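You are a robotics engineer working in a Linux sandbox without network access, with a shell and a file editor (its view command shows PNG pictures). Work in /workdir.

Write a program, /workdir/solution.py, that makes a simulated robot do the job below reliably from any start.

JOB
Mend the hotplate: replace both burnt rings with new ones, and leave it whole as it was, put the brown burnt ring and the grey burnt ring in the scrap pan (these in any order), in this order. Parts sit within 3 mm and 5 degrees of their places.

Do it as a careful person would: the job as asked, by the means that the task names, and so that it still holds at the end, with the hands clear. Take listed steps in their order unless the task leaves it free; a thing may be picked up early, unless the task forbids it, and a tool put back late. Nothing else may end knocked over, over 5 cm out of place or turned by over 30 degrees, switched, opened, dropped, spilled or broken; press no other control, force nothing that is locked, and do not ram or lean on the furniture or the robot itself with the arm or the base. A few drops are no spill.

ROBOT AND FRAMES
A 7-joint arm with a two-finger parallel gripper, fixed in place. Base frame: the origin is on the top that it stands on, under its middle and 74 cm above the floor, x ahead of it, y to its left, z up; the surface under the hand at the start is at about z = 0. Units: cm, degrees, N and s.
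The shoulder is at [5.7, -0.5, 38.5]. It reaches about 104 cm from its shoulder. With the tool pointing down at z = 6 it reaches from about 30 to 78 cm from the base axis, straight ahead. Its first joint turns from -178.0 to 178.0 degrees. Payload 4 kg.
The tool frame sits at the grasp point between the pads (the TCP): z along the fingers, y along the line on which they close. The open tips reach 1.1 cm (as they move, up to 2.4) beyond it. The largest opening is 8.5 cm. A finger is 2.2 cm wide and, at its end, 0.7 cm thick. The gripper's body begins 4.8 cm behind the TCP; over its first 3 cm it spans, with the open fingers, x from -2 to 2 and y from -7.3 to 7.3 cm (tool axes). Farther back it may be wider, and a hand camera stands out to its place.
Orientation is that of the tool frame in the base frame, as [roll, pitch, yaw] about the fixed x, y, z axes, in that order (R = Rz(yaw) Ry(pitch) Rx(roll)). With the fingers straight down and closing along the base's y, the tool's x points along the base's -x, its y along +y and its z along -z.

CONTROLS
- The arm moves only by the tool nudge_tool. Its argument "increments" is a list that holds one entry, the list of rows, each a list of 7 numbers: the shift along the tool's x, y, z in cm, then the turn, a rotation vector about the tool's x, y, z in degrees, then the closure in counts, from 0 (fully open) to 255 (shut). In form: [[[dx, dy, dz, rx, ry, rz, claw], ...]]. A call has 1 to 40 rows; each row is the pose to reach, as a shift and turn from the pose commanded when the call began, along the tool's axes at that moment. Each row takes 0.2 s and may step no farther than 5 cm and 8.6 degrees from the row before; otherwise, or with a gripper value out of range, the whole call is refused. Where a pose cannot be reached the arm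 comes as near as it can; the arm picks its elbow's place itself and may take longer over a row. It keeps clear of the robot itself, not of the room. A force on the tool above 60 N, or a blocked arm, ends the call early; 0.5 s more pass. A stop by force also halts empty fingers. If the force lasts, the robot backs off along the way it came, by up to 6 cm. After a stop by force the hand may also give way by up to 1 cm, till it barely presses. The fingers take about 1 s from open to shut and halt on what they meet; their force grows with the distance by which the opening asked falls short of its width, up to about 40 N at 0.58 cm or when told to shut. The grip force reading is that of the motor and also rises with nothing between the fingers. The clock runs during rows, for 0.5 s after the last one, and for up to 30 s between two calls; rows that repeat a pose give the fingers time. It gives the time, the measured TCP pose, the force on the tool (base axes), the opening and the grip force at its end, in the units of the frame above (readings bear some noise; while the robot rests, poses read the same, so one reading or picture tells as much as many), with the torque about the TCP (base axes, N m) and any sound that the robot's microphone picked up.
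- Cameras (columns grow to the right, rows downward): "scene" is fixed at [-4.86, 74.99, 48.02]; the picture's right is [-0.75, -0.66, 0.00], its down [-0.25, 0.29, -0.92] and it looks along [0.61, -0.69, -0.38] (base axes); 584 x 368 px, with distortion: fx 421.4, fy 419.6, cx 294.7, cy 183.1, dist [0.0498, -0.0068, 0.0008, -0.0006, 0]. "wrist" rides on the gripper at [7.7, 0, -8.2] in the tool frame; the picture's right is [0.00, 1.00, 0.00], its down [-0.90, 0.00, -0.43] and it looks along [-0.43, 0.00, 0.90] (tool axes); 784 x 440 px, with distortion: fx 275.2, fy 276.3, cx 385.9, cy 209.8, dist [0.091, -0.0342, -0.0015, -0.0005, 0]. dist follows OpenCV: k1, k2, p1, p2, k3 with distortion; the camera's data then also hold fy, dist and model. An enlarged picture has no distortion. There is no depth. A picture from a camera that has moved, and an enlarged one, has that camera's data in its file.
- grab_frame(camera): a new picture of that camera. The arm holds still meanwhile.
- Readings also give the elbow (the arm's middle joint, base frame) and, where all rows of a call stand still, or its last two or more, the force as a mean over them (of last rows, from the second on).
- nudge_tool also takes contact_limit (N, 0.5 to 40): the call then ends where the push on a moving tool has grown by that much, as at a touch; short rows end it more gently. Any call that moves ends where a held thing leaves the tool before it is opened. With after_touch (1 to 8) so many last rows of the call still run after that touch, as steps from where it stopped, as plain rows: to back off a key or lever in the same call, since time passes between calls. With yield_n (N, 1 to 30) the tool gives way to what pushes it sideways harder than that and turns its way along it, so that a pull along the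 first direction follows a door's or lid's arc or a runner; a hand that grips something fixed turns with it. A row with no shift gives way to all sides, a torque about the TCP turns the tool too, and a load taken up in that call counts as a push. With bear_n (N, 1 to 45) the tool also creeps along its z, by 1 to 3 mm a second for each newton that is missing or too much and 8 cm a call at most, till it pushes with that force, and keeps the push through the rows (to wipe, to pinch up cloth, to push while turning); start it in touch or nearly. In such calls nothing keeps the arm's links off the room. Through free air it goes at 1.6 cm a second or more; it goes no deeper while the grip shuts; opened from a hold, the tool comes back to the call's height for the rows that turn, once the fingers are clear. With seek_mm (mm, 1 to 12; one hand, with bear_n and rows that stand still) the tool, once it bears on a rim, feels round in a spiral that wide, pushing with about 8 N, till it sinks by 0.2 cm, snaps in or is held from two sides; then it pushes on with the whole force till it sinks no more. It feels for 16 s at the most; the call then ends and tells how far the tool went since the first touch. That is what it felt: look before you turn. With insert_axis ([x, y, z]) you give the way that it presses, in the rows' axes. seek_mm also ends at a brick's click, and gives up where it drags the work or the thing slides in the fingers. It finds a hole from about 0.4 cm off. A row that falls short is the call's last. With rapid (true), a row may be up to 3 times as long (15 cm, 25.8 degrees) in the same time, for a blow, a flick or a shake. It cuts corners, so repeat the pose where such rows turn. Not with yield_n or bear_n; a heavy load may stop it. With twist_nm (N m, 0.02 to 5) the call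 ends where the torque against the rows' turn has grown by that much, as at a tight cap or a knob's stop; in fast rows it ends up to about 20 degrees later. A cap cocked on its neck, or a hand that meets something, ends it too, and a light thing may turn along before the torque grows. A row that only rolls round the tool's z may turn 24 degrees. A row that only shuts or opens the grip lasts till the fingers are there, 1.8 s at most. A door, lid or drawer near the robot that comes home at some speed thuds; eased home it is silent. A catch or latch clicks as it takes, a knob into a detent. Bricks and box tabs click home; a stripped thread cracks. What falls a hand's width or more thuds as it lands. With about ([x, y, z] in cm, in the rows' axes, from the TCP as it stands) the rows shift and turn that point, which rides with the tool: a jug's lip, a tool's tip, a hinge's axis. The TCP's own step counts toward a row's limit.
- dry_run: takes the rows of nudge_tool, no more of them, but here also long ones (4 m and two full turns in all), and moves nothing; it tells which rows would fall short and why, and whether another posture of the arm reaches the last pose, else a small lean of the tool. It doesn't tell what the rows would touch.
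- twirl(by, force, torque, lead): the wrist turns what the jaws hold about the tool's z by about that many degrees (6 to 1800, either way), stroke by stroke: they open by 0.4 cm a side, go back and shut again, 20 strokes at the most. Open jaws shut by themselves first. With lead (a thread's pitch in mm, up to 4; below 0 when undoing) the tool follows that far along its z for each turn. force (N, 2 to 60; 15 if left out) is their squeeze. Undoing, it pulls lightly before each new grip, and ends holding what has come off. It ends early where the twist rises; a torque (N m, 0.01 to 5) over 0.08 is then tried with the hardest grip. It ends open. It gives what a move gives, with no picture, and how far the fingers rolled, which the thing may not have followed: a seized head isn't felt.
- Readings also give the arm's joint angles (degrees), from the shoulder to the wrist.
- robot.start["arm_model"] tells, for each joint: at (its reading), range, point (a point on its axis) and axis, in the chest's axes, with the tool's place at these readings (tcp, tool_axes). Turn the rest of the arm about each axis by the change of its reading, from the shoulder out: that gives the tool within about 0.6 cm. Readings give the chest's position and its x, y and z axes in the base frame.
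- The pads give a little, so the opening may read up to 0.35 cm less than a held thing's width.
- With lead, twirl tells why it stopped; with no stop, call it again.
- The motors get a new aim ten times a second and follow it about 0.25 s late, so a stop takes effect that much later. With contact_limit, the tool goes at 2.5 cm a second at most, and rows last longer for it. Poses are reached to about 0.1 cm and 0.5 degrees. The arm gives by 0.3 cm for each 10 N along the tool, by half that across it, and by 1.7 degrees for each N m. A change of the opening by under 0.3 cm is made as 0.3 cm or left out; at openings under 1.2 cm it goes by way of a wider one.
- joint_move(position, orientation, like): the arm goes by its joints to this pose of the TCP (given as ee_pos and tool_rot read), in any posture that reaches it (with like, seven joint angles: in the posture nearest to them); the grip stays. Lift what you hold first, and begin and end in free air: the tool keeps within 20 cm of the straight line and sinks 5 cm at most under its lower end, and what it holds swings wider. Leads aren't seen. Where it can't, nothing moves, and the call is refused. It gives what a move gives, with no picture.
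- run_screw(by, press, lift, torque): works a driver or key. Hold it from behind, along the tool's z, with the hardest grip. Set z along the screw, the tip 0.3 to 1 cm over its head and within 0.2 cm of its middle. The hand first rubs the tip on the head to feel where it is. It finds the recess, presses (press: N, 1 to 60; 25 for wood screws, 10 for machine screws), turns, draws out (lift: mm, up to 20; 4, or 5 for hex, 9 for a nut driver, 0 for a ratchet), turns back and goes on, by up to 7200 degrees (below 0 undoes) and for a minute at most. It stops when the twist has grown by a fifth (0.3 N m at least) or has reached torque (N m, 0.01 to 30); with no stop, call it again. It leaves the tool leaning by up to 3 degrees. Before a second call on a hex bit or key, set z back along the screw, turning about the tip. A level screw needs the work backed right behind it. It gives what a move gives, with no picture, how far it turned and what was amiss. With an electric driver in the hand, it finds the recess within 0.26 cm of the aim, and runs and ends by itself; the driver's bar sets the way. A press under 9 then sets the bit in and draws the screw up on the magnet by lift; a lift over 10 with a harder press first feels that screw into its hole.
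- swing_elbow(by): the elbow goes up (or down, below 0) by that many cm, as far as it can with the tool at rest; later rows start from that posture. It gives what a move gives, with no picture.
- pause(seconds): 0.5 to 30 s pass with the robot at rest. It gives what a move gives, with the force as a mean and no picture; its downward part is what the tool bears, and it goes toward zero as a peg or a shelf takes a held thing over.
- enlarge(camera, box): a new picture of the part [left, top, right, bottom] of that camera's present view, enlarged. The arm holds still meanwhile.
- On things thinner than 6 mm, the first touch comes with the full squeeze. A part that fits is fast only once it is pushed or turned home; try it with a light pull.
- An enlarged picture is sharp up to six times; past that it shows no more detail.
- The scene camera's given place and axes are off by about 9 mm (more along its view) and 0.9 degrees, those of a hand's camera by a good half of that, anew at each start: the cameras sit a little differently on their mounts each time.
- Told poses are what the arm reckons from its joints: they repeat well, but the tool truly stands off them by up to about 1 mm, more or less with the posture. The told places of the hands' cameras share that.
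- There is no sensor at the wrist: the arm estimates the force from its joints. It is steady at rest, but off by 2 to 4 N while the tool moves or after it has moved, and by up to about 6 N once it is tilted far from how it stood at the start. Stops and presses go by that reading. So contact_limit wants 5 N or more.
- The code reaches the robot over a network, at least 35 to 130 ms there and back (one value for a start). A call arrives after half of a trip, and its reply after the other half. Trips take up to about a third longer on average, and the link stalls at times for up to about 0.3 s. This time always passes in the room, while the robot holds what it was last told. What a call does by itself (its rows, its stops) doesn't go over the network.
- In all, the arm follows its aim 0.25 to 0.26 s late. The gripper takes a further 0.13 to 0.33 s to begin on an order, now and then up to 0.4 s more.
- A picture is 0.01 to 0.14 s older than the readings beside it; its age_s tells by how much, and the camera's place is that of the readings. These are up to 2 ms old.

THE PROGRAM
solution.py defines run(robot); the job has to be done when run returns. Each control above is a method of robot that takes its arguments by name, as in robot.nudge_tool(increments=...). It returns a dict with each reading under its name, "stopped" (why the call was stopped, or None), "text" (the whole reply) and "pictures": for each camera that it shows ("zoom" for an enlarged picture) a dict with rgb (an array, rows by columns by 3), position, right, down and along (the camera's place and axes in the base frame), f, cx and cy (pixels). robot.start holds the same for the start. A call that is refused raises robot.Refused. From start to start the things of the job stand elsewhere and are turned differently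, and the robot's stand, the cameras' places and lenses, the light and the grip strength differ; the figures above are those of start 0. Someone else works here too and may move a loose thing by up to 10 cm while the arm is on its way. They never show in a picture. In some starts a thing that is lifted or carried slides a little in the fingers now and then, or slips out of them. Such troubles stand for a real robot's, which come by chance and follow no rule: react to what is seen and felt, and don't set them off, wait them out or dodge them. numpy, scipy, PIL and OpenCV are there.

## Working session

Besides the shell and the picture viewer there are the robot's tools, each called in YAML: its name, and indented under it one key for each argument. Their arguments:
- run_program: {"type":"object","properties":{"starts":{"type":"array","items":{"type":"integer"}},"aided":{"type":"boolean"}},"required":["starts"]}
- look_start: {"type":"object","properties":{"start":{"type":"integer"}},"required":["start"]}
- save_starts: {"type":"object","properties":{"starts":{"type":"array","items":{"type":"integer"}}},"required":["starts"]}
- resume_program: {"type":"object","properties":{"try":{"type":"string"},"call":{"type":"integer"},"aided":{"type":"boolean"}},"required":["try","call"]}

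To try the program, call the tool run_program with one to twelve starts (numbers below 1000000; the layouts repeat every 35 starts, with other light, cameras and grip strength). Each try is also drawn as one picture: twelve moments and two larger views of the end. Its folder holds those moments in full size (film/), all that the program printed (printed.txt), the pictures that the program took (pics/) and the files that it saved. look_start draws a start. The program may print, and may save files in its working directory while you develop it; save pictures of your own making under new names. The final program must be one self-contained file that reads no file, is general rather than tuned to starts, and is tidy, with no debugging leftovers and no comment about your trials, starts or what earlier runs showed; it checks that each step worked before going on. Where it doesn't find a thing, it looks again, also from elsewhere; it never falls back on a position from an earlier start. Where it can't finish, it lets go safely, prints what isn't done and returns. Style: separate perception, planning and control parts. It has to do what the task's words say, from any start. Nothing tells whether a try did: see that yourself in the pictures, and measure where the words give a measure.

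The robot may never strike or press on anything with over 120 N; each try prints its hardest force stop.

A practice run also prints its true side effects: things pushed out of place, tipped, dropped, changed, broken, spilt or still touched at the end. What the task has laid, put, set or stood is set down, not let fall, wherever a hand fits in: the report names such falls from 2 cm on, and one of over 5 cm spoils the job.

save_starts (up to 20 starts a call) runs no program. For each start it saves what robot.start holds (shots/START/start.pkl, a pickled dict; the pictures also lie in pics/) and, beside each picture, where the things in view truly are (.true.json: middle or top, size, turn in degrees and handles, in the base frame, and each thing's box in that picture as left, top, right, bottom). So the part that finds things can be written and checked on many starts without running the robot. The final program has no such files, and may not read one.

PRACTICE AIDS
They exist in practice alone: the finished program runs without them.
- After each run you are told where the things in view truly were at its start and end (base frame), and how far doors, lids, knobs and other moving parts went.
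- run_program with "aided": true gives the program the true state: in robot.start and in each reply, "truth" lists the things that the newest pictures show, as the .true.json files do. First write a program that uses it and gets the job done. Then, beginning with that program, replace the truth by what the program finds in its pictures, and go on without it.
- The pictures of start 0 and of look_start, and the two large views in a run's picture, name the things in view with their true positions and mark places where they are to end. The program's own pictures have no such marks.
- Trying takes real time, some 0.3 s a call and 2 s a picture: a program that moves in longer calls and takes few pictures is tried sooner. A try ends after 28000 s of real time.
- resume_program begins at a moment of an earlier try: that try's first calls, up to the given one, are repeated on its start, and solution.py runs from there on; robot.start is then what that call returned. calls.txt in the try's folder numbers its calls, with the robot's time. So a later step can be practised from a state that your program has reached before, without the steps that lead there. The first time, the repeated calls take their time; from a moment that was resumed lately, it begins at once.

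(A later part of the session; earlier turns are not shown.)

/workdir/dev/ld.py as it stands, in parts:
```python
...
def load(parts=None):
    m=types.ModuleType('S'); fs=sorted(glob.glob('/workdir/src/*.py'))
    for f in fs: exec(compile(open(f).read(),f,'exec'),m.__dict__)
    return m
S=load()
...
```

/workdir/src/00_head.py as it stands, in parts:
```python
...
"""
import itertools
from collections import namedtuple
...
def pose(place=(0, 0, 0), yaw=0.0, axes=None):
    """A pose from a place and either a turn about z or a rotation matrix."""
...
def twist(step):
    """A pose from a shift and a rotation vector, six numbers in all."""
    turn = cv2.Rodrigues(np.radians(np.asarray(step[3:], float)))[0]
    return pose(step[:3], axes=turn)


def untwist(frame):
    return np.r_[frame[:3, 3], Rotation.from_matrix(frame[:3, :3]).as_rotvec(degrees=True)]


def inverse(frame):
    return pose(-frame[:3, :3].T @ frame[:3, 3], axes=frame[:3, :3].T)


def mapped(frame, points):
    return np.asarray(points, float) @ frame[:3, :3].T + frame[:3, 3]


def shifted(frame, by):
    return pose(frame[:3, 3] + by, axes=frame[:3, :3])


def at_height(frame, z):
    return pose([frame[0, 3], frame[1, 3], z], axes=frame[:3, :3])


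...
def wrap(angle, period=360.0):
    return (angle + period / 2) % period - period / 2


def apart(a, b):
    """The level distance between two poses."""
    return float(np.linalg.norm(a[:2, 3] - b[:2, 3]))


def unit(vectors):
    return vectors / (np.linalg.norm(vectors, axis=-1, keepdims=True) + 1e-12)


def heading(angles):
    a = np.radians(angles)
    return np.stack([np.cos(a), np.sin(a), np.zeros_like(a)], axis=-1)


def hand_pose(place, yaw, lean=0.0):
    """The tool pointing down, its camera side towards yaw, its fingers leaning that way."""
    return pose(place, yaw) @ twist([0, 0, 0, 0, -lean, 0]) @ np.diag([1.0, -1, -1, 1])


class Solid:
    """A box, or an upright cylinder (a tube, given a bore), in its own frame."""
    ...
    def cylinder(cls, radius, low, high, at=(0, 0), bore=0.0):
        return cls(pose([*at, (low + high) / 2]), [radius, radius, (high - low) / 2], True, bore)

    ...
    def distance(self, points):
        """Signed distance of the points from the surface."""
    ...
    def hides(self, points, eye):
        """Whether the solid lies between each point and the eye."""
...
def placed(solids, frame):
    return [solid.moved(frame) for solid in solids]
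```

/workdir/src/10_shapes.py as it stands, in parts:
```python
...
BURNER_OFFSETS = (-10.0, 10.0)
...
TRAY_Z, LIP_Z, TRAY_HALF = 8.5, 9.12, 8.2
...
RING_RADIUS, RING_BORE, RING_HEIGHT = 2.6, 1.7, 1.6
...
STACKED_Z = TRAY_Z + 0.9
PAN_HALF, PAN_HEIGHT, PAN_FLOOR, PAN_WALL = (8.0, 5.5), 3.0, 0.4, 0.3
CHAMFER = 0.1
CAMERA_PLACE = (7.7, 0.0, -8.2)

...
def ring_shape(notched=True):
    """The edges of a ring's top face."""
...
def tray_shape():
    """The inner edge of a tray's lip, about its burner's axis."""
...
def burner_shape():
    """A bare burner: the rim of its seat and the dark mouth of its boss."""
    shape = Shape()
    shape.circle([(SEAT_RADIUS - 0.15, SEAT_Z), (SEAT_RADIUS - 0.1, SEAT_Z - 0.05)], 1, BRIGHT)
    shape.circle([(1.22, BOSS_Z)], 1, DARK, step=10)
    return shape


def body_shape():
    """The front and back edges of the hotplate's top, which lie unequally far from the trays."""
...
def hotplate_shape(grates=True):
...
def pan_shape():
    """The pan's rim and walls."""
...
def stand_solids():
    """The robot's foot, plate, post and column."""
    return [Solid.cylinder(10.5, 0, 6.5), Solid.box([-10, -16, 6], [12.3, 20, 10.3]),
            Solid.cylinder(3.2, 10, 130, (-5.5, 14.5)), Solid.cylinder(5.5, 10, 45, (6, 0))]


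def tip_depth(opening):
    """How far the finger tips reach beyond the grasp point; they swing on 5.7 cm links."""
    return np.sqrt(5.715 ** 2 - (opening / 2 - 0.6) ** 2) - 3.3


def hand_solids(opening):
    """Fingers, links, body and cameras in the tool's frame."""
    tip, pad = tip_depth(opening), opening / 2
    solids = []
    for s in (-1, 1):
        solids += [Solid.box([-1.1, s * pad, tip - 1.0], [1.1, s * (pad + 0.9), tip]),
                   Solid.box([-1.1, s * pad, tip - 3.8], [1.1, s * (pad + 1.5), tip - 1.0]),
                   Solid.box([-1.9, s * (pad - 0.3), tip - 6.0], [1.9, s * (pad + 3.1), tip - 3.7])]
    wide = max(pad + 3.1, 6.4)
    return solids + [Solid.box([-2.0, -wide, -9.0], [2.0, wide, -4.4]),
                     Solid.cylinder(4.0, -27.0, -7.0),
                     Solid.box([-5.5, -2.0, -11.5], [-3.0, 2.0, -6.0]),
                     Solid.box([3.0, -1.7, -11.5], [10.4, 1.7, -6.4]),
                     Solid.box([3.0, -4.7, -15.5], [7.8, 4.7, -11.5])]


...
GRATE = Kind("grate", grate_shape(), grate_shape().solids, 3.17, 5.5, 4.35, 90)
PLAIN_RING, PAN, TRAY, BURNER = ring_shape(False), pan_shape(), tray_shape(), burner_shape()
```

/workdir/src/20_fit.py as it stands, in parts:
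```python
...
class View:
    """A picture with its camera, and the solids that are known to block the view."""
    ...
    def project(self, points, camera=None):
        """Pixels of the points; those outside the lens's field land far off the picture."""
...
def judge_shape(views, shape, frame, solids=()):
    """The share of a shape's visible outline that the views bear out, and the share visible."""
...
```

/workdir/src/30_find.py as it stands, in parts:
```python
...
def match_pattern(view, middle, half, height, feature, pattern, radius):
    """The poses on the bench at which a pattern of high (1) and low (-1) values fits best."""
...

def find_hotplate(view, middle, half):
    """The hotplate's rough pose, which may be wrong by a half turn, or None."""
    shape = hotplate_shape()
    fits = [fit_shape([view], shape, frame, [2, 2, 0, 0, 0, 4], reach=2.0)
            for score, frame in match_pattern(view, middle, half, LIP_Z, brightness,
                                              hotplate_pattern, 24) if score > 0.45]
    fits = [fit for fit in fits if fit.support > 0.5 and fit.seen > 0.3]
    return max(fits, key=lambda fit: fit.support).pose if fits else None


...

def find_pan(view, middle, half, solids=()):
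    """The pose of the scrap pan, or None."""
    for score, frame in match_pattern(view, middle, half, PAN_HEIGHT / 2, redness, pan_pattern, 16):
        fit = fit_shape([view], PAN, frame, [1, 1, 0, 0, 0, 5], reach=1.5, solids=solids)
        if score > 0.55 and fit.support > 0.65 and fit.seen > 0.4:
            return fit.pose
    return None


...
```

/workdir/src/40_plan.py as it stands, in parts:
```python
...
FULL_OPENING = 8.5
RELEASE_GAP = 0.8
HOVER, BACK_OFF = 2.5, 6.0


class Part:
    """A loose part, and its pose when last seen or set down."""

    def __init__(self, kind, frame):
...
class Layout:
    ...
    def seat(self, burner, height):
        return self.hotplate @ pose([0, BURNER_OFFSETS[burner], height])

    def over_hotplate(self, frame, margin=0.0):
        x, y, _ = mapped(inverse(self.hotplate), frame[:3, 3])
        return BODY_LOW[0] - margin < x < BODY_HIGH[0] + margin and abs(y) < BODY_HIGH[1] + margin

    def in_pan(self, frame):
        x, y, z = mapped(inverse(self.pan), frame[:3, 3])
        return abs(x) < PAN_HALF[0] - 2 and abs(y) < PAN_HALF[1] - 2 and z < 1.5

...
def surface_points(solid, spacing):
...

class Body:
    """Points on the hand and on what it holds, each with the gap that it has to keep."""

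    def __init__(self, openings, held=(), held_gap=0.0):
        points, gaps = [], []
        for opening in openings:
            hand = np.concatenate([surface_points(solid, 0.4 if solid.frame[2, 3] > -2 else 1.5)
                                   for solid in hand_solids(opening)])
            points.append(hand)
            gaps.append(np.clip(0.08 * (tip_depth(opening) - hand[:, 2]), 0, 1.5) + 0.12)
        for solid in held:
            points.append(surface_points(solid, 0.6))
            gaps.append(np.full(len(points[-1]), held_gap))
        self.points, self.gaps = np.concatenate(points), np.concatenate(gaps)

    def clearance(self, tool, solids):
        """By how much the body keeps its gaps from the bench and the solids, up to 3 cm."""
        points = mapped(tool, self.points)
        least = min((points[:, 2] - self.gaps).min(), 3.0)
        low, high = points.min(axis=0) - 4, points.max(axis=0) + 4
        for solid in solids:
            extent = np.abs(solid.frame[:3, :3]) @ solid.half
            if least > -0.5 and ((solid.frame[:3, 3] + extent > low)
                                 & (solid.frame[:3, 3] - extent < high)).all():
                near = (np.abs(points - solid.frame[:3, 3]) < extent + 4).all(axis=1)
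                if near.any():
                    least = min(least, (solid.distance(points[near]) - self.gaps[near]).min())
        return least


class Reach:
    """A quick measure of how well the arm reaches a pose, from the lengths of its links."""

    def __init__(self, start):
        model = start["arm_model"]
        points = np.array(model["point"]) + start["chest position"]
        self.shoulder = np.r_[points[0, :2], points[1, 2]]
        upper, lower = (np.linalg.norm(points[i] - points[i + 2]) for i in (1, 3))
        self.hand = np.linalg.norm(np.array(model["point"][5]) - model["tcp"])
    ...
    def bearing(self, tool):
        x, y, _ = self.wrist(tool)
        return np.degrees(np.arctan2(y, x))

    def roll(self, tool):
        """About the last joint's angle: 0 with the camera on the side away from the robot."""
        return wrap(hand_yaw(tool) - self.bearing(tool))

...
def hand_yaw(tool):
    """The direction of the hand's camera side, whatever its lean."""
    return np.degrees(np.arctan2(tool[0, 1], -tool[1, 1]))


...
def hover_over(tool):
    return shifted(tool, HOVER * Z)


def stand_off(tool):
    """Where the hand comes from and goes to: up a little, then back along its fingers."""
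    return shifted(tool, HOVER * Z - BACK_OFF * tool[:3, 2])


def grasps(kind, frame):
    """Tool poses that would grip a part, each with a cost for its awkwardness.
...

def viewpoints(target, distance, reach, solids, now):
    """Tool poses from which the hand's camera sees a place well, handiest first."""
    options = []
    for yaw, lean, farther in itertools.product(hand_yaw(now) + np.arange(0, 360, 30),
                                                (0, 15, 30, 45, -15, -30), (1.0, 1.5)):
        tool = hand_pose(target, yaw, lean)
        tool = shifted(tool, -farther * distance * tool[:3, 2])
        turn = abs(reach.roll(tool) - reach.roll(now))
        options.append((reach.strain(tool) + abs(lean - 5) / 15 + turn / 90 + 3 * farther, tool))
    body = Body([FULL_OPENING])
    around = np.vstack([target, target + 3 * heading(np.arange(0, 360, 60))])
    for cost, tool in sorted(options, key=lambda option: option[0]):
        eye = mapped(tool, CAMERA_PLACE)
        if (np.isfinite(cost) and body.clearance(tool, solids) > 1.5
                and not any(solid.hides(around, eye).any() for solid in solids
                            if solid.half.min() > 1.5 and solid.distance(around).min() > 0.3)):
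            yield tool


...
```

View /workdir/pics/m1.png

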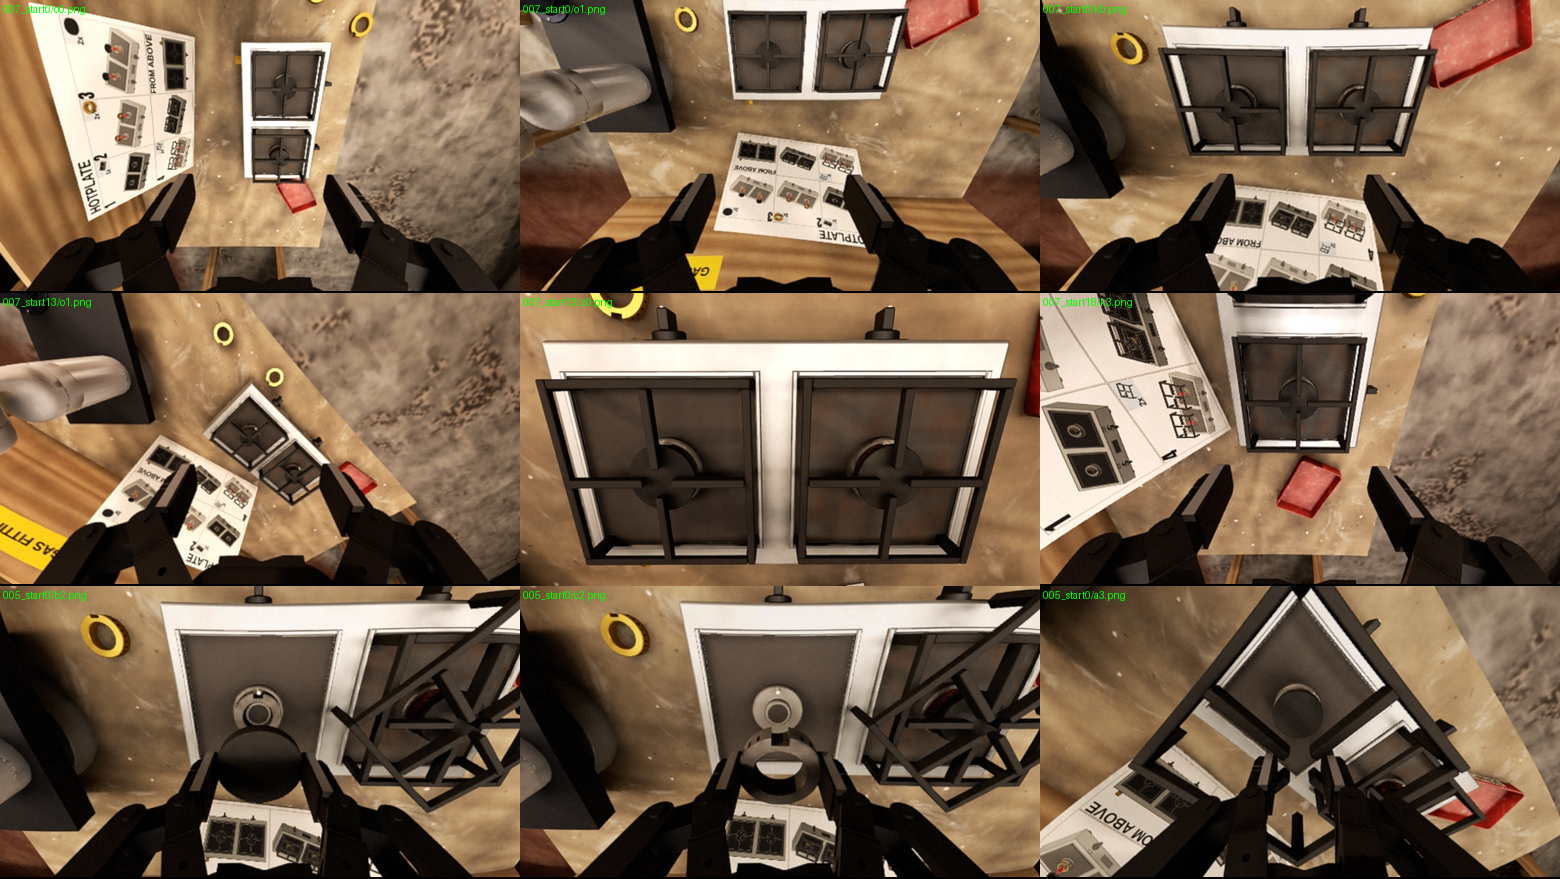

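```bash
cd /workdir && python3 - <<'E'
import re
p='src/30_find.py'; s=open(p).read()
a=s.index('def find_hotplate'); b=s.index('def find_pan')
s=s[:a]+'''def hotplate_guesses(view, middle, half):
    """Rough poses at which the hotplate may stand, each perhaps wrong by a half turn."""
    return [frame for score, frame in match_pattern(view, middle, half, LIP_Z, brightness,
                                                    hotplate_pattern, 24) if score > 0.55]


def face_front(views, hotplate):
    """Of a pose and its half turn, the one that has the knobs and the narrow margin in front."""
    options = [hotplate, hotplate @ pose(yaw=180)]
    return max(options, key=lambda frame: judge_shape(views, BODY, frame,
                                                      placed(HOTPLATE.solids, frame)).support)


'''+s[b:]
open(p,'w').write(s)

p='src/10_shapes.py'; s=open(p).read()
s=s.replace('''PLAIN_RING, PAN, TRAY, BURNER = ring_shape(False), pan_shape(), tray_shape(), burner_shape()
''','''PLAIN_RING, PAN, TRAY, BURNER = ring_shape(False), pan_shape(), tray_shape(), burner_shape()
HOTPLATE, BODY = hotplate_shape(), body_shape()
''')
s=s.replace('''Solid.cylinder(4.0, -27.0, -7.0),''','''Solid.cylinder(4.0, -24.0, -7.0), Solid.cylinder(5.5, -36.0, -24.0),''')
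open(p,'w').write(s)

p='src/40_plan.py'; s=open(p).read()
a=s.index('def viewpoints'); 
s=s[:a]+'''def has_room(body, tool, solids):
    return all(body.clearance(at, solids) >= 0 for at in (tool, hover_over(tool), stand_off(tool)))


def placings(kind, grip, goals, solids, reach, roll, known=None):
    """The goals at which a part held that way can be let go, with their costs, handiest first."""
    known = {} if known is None else known
    body = hand_body(kind.width + RELEASE_GAP)
    options = []
    for cost, goal in goals:
        tool = goal @ inverse(grip)
        cost += max(reach.strain(tool), reach.strain(stand_off(tool)))
        if np.isfinite(cost):
            options.append((cost + abs(reach.roll(tool) - roll) / 180, goal, tool))
    for cost, goal, tool in sorted(options, key=lambda option: option[0]):
        key = tuple(np.rint(20 * tool[:3]).astype(int).flat)
        if key not in known:
            known[key] = has_room(body, tool, solids)
        if known[key]:
            yield cost, goal


def transfers(part, goals, solids, reach, now):
    """Grasps that leave the hand room at the part and at one of the goals, handiest first."""
    kind, picks = part.kind, []
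    for cost, tool in grasps(kind, part.pose):
        cost += max(reach.strain(tool), reach.strain(stand_off(tool)))
        if np.isfinite(cost):
            picks.append((cost + abs(reach.roll(tool) - reach.roll(now)) / 270, tool))
    ready, known = [], {}
    for cost, tool in sorted(picks, key=lambda pick: pick[0]) + [(np.inf, None)]:
        ready.sort(key=lambda option: option[0])
        while ready and ready[0][0] <= cost + 0.5:
            yield ready.pop(0)[1]
        if tool is None or not has_room(hand_body(kind.width + RELEASE_GAP), tool, solids):
            continue
        grip = inverse(tool) @ part.pose
        wide = has_room(hand_body(kind.opening), tool, solids)
        for more, goal in itertools.islice(
                placings(kind, grip, goals, solids, reach, reach.roll(tool), known), 1):
            opening = kind.opening if wide else kind.width + RELEASE_GAP
            ready.append((cost + more + 0.5 * (not wide), Transfer(grip, opening, goal)))


def any_turn(places):
    """Goals for a round part whose turn does not matter."""
    return [(cost, frame @ pose(yaw=yaw)) for cost, frame in places for yaw in range(0, 360, 15)]


def stack_places(layout, burner):
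    """Where a burner's grate can rest: crosswise on its neighbour's."""
    return [(0.0, layout.seat(1 - burner, STACKED_Z) @ pose(yaw=yaw)) for yaw in (-45, 45)]


def tray_places(layout, burner):
    """Where a burner's cap can rest: in the corners of its tray, best the outer ones."""
    outward = np.sign(BURNER_OFFSETS[burner])
    return any_turn((1.5 * (side != outward) + 0.3 * (front < 0) + 0.3 * (x < y),
                     layout.seat(burner, TRAY_Z) @ pose([front * x, side * y, 0]))
                    for front in (-1, 1) for side in (-1, 1) for x, y in ((5.0, 3.8), (3.8, 5.0)))


def bench_places(layout, part, reach, is_bench):
    """Free places for a ring on the bench beside the hotplate, best near it and near the pan."""
    others = [other.pose for other in layout.parts if other is not part and other.pose is not None
              and not layout.over_hotplate(other.pose)]
    solids, options = layout.solids(without=part), []
    for x, y in itertools.product(np.arange(-8, 18, 2.5), np.arange(-40, 41, 2.5)):
        frame = layout.hotplate @ pose([x, y, 0])
        room = min(solid.distance(mapped(frame, 2 * Z)) for solid in solids) - RING_RADIUS
        strain = reach.strain(stand_off(hand_pose(mapped(frame, 2 * Z), reach.bearing(frame), 10)))
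        if (room > 2.5 and np.isfinite(strain) and not layout.over_hotplate(frame)
                and not layout.in_pan(frame) and all(apart(frame, other) > 11 for other in others)):
            options.append((apart(frame, part.pose) / 15 + apart(frame, layout.pan) / 60 + strain
                            + max(6 - room, 0) / 3 + 8 * (1 - is_bench(frame)), frame))
    options.sort(key=lambda option: option[0])
    return any_turn((cost - options[0][0], frame) for cost, frame in options[:14])


def pan_places(layout, part, reach):
    """Places in the pan that are clear of what lies there; the far end is filled first."""
    others = [other.pose for other in layout.parts if other is not part and other.pose is not None
              and layout.in_pan(other.pose)]
    places = []
    for x in np.arange(-4.5, 4.6, 0.75):
        frame = layout.pan @ pose([x, 0, PAN_FLOOR])
        if others:
            gap = min(apart(frame, other) for other in others) - 2 * RING_RADIUS
            if gap > 0.4:
                places.append((abs(gap - 1.2), frame))
        elif abs(x) > 2:
            nearer = apart(layout.pan, pose(reach.shoulder)) - apart(frame, pose(reach.shoulder))
            places.append((abs(abs(x) - 3) + 3 * (nearer > 0), frame))
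    return any_turn(places)


def viewpoints(target, distance, reach, solids, now):
    """Tool poses from which the hand's camera sees a place well, each from a new side."""
    options, used = [], []
    for yaw, lean, farther in itertools.product(hand_yaw(now) + np.arange(0, 360, 30),
                                                (0, 15, 30, 45, -15, -30), (1.0, 1.5)):
        tool = hand_pose(target, yaw, lean)
        tool = shifted(tool, -farther * distance * tool[:3, 2])
        aim = mapped(tool, CAMERA_PLACE + (farther * distance + 9) * unit(np.array(CAMERA_AIM)))
        tool = shifted(tool, (target - aim) * [1, 1, 0])
        turn = abs(reach.roll(tool) - reach.roll(now))
        options.append((reach.strain(tool) + abs(lean - 15) / 15 + turn / 90 + 3 * farther, tool))
    around = np.vstack([target, target + 3 * heading(np.arange(0, 360, 60))])
    for cost, tool in sorted(options, key=lambda option: option[0]):
        eye = mapped(tool, CAMERA_PLACE)
        if (np.isfinite(cost) and all(abs(wrap(hand_yaw(tool) - yaw)) > 50 for yaw in used)
                and hand_body(FULL_OPENING).clearance(tool, solids) > 1.5
                and not any(solid.hides(around, eye).any() for solid in solids
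                            if solid.half.min() > 1.5 and solid.distance(around).min() > 0.3)):
            used.append(hand_yaw(tool))
            yield tool


def sweep(start, end, reach, arc=False):
    """Poses at small steps from one tool pose to another, turning the way that the wrist can."""
    turn = (reach.roll(end) - reach.roll(start) + reach.bearing(end) - reach.bearing(start))
    if abs(wrap(turn)) < 20:
        turn = wrap(turn)
    rest = untwist(inverse(start) @ pose(yaw=-turn) @ end)[3:]
    a, b = start[:3, 3] - reach.shoulder, end[:3, 3] - reach.shoulder
    bearings = [np.degrees(np.arctan2(p[1], p[0])) for p in (a, b)]
    radii = [np.linalg.norm(p[:2]) for p in (a, b)]
    count = int(max(np.linalg.norm(b - a) * (1.5 if arc else 1) / 0.5,
                    (abs(turn) + np.linalg.norm(rest)) / 1.2, 1))
    leg = []
    for t in np.linspace(0, 1, count + 1)[1:]:
        place = a + t * (b - a)
        if arc:
            place = (np.interp(t, (0, 1), radii) * heading(np.interp(t, (0, 1), bearings))
                     + place[2] * Z)
        axes = pose(yaw=t * turn) @ start @ twist(np.r_[0, 0, 0, t * rest])
        leg.append(pose(place + reach.shoulder, axes=axes[:3, :3]))
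    return leg


def routes(start, end, body, solids, reach):
    """Paths that keep clear of everything, lowest first; each has legs up, across and down."""
    gap = min(1.0, body.clearance(start, solids) - 0.1, body.clearance(end, solids) - 0.1)
    low, high = sorted((start[2, 3], end[2, 3]))
    for height in [low] + [high + rise for rise in (0, 2, 4, 7, 10, 14, 19, 25, 32)]:
        up, down = (at_height(tool, max(height, tool[2, 3])) for tool in (start, end))
        for arc in (False, True)[:1 + (apart(start, end) > 12)]:
            legs = [sweep(start, up, reach), sweep(up, down, reach, arc), sweep(down, end, reach)]
            legs = legs[height <= start[2, 3]:2 + (height > end[2, 3])]
            path = sum(legs, [])
            middle = len(path) // 2
            if all(body.clearance(tool, solids) > gap for tool in path[middle::-3] + path[middle::3]):
                yield legs


'''
s=s.replace('''HOVER, BACK_OFF = 2.5, 6.0

''','''HOVER, BACK_OFF = 2.5, 6.0

# How to move a part: its pose in the tool's frame, the opening on the way in, and its goal.
Transfer = namedtuple("Transfer", "grip opening goal")

''')
a=s.index('class Body'); b=s.index('    def clearance')
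s=s[:a]+'''class Body:
    """Points that move with the tool, each with the gap that it has to keep."""

    def __init__(self, points, gaps):
        self.points, self.gaps = points, gaps

    def holding(self, kind, grip):
        points = np.concatenate([surface_points(solid, 0.6) for solid in placed(kind.solids, grip)])
        return Body(np.vstack([self.points, points]), np.r_[self.gaps, np.full(len(points), 0.5)])

'''+s[b:]
s=s.replace('''class Reach:''','''@functools.lru_cache(maxsize=None)
def hand_body(opening):
    """The hand; the farther from the finger tips, the wider the gap that it keeps."""
    points = np.concatenate([surface_points(solid, 0.4 if solid.frame[2, 3] > -2 else 1.5)
                             for solid in hand_solids(opening)])
    return Body(points, np.clip(0.08 * (tip_depth(opening) - points[:, 2]), 0, 1.5) + 0.12)


class Reach:''')
open(p,'w').write(s)
p='src/00_head.py'; s=open(p).read()
s=s.replace('import itertools','import functools\nimport itertools'); open(p,'w').write(s)
p='src/10_shapes.py'; s=open(p).read()
s=s.replace('CAMERA_PLACE = (7.7, 0.0, -8.2)','CAMERA_PLACE, CAMERA_AIM = (7.7, 0.0, -8.2), (-0.35, 0.0, 0.94)'); open(p,'w').write(s)
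E
cat > src/50_control.py <<'E'
# ----------------------------------------------------------------------------
# Control: the arm and the cameras
# ----------------------------------------------------------------------------

MOST_ROWS, MOST_TURN = 40, 140
TOUCH_FORCE, BUMP_FORCE = 9.0, 16.0


class Mishap(Exception):
    """Something went otherwise than planned; the step can be tried again."""


class Failure(Exception):
    """A step cannot be done."""


def paced(leg, stride):
    """Rows for a leg: at most stride of its small steps apart, and closer at both ends."""
    ramp = [min(stride, 1 + 2 * k) for k in range(stride // 2 + 1)]
    count = 1
    while True:
        steps = [ramp[min(k, count - 1 - k, len(ramp) - 1)] for k in range(count)]
        if sum(steps) >= len(leg):
            return [leg[int(np.ceil(len(leg) * done / sum(steps))) - 1] for done in np.cumsum(steps)]
        count += 1


class Arm:
    """Moves the tool along planned paths and works the fingers."""

    def __init__(self, robot):
        self.robot, self.reading = robot, robot.start
        self.reach = Reach(robot.start)
        self.opening = FULL_OPENING

    @property
    def tool(self):
        turn = Rotation.from_euler("xyz", self.reading["tool_rot"], degrees=True)
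        return pose(self.reading["ee_pos"], axes=turn.as_matrix())

    @property
    def width(self):
        return self.reading["width"]

    def rows(self, path):
        """The poses as steps from where the tool is, with turns that run on past a half turn."""
        claw = int(round(255 * (1 - self.opening / FULL_OPENING)))
        back, rows, turn = inverse(self.tool), [], np.zeros(3)
        for tool in path:
            step = untwist(back @ tool)
            turn = min((step[3:], step[3:] - 360 * unit(step[3:])),
                       key=lambda option: np.linalg.norm(option - turn))
            rows.append([round(float(value), 3) for value in (*step[:3], *turn)] + [claw])
        return rows

    def send(self, rows, **guards):
        """Run the rows; False if the call was stopped."""
        self.reading = self.robot.nudge_tool(increments=[rows], **guards)
        return not self.reading["stopped"]

    def can_follow(self, legs):
        """Whether the arm reaches every pose of a path without meeting itself."""
        stride = max(sum(len(leg) for leg in legs) // (MOST_ROWS - len(legs)) + 1, 8)
        path = [tool for leg in legs for tool in leg[::-stride][::-1]]
        try:
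            return "would fall short" not in self.robot.dry_run(increments=[self.rows(path)])["text"]
        except self.robot.Refused:
            return False

    def follow(self, legs, stride=6, **guards):
        """Follow a path; False if the arm was stopped or fell short."""
        path = [tool for leg in legs for tool in paced(leg, stride)]
        while path:
            rows = list(itertools.takewhile(lambda row: np.linalg.norm(row[3:6]) < MOST_TURN,
                                            self.rows(path[:MOST_ROWS])))
            if not self.send(rows, **guards) or not self.is_at(path[len(rows) - 1], 1.5, 3.0):
                return False
            path = path[len(rows):]
        return True

    def go(self, tool, stride=6, **guards):
        return self.follow([sweep(self.tool, tool, self.reach)], stride, **guards)

    def is_at(self, tool, shift, turn):
        miss = untwist(inverse(self.tool) @ tool)
        return np.linalg.norm(miss[:3]) < shift and np.linalg.norm(miss[3:]) < turn

    def settle(self, tool):
        """Take out most of what is left of the error at a pose."""
        for _ in range(2):
            if not self.is_at(tool, 0.07, 0.6):
                self.send(self.rows([self.tool @ twist(0.7 * untwist(inverse(self.tool) @ tool))]))

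    def jump(self, tool):
        """Go to a pose in free air by the joints, ending with the elbow up; False if refused."""
        like = [self.reach.bearing(tool), 45, -20, 90, 0, 45, -self.reach.roll(tool)]
        angles = Rotation.from_matrix(tool[:3, :3]).as_euler("xyz", degrees=True)
        try:
            self.reading = self.robot.joint_move(position=tool[:3, 3].tolist(),
                                                 orientation=angles.tolist(),
                                                 like=[float(angle) for angle in like])
        except self.robot.Refused:
            return False
        return not self.reading["stopped"]

    def set_fingers(self, opening):
        if opening != self.opening:
            self.opening = opening
            self.send(self.rows([self.tool]))


class Cameras:
    """Takes pictures, and knows how the hand's camera truly sits on its mount."""

    def __init__(self, robot, arm):
        self.robot, self.arm, self.mount = robot, arm, np.eye(4)
        self.lens = View(robot.start["pictures"]["wrist"])
        self.in_tool = inverse(arm.tool) @ self.lens.told

    def from_hand(self, picture):
        fingers = hand_solids(self.arm.width)[:7]
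        return View(picture, self.mount, placed(fingers, self.arm.tool) + stand_solids())

    def scene(self):
        hand = placed(hand_solids(self.arm.width), self.arm.tool)
        return View(self.robot.grab_frame(camera="scene")["pictures"]["scene"], None,
                    hand + stand_solids())

    def wide(self):
        return self.from_hand(self.robot.grab_frame(camera="wrist")["pictures"]["wrist"])

    def close(self, places, radius):
        """An enlarged picture of what lies within a radius of the places."""
        points = np.concatenate([place + radius * heading(np.arange(0, 360, 30)) for place in places])
        pixels = self.lens.project(points, self.arm.tool @ self.in_tool @ self.mount)
        pixels = pixels[pixels[:, 0] > -1e3]
        if len(pixels):
            low, high = (np.clip(corner, 0, self.lens.size).astype(int)
                         for corner in (pixels.min(axis=0), pixels.max(axis=0)))
            if (high - low).min() > 20:
                reply = self.robot.enlarge(camera="wrist", box=[*low.tolist(), *high.tolist()])
                return self.from_hand(reply["pictures"]["zoom"])
        return self.wide()


E
grep -n "roll\|q7" /dev/null; python3 - <<'E'
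# sign of the last joint against roll()
import sys; sys.path.insert(0,'/workdir/dev')
from ld import *
d=pickle.load(open('/workdir/shots/0/start.pkl','rb')); R=S.Reach(d); print(R.shoulder,R.near,R.far,R.hand)
E
head -30 runs/007_start0/printed.txt | cut -c1-200
```

```text
[ 6.03  0.   38.48] 24.329837082273002 73.52009598867144 30.950029079146276
want [40.  0. 50.] [  -0.2    3.5    0.    85.7    0.    90.9 -179.8] 0.0
 t 18.4 p [40.05, 0.02, 49.96] [-179.9, -0.2, -179.9] F [-2.6, 1.3, -1.4] M [-0.2, -0.46, 0.13] w 8.52 0.0 q [47.7, 3.7, 52.2, 86.8, -2.8, 91.1, -175.5] stop None None
   fk [4.007e+01 4.000e-02 4.996e+01]
want [42.  0. 50.] [-0.2  6.2  0.  82.6  0.  91.2 90.2] 0.0
 t 32.5 p [41.99, -0.05, 49.96] [-179.9, 0.0, 89.8] F [-2.2, -0.5, 0.2] M [0.09, -0.27, 0.07] w 8.52 0.1 q [3.1, 6.2, 3.9, 82.7, -0.4, 91.3, 90.5] stop None None
   fk [41.97 -0.07 49.96]
want [50.  7. 32.] [ 8.9 23.1  0.  93.8  0.  63.1 81.1] 0.0
 t 34.7 p [50.01, 7.04, 31.99] [-179.8, 0.0, 89.8] F [-3.3, -0.5, 2.1] M [0.35, -0.49, 0.23] w 8.52 0.1 q [9.2, 23.3, 0.4, 93.6, -0.2, 63.4, 81.0] stop None None
   fk [49.99  7.02 31.95]
want [40.  7. 30.] [ 11.4  12.8   0.  113.4  -0.   53.8 -11.4] 0.0
 t 40.3 p [40.03, 7.03, 30.02] [-180.0, 0.0, 0.0] F [-1.0, 1.2, 1.8] M [-0.2, -0.05, 0.09] w 8.52 0.1 q [13.5, 12.8, 2.4, 113.4, -0.6, 53.9, -10.8] stop None None
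   fk [39.99  7.01 29.99]
want [60.  7. 24.] [ 7.3 40.2  0.  79.7  0.  60.1 37.8] 0.0
 t 43.8 p [60.03, 7.01, 24.0] [180.0, -0.2, 44.9] F [-3.0, 0.8, 0.9] M [-0.1, -0.49, 0.25] w 8.52 0.1 q [6.9, 40.2, -0.5, 79.8, 0.2, 59.9, 37.5] stop None None
   fk [60.    6.99 23.95]
want [60.  7. 30.] [  7.3  36.6   0.   74.5   0.   68.9 172.8] 0.0
 t 51.4 p [60.01, 7.0, 29.95] [179.8, -0.1, 179.8] F [-1.2, 0.5, -0.9] M [0.11, -0.2, 0.04] w 8.52 0.0 q [5.3, 36.8, -3.3, 74.3, 1.9, 68.9, 171.2] stop None None
   fk [60.07  6.98 29.98]
want [40.  7. 24.] [ 11.4  18.9   0.  119.    0.   42.1 123.6] 0.0
 t 54.8 p [39.95, 6.98, 24.01] [179.7, 0.1, 134.8] F [-0.5, -0.3, -0.6] M [0.23, -0.04, 0.0] w 8.52 0.0 q [11.1, 18.8, -0.3, 119.3, 0.0, 41.7, 123.5] stop None None
   fk [39.97  6.98 23.96]
want [60.  7. 22.] [ 7.3 41.6  0.  81.   0.  57.3 82.8] 0.0
 t 57.7 p [59.99, 6.98, 21.97] [-179.6, 0.0, 90.2] F [-2.6, -1.8, 0.0] M [0.41, -0.36, 0.33] w 8.52 0.0 q [7.9, 41.9, 1.2, 80.6, -0.9, 57.9, 83.7] stop None None
   fk [60.    6.92 21.94]
want [60.  7. 22.] [  7.3  41.6   0.   81.   -0.   57.3 -27.2] 0.01
 t 64.1 p [59.99, 6.94, 21.99] [-179.9, 0.2, -20.1] F [-1.5, 1.2, 0.3] M [0.24, -0.14, 0.1] w 8.52 0.1 q [8.0, 41.7, 1.7, 80.9, -1.5, 57.5, -26.1] stop None None
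   fk [60.05  6.85 21.99]
fine 0 [-0.02  0.01  0.  ] [-0.3 -0.3  0.4] 67.6 [-9.9, 36.5, -28.6, 103.0, 23.8, 46.3, 59.8]
fine 1 [0.06 0.08 0.03] [ 0.   0.  -0.2] 68.4 [-10.2, 36.8, -28.7, 102.5, 23.2, 46.7, 59.9]
fine 2 [-0.02  0.01 -0.1 ] [ 0.   0.1 -0.2] 69.1 [-10.2, 36.8, -28.7, 102.8, 23.3, 46.4, 59.8]
```

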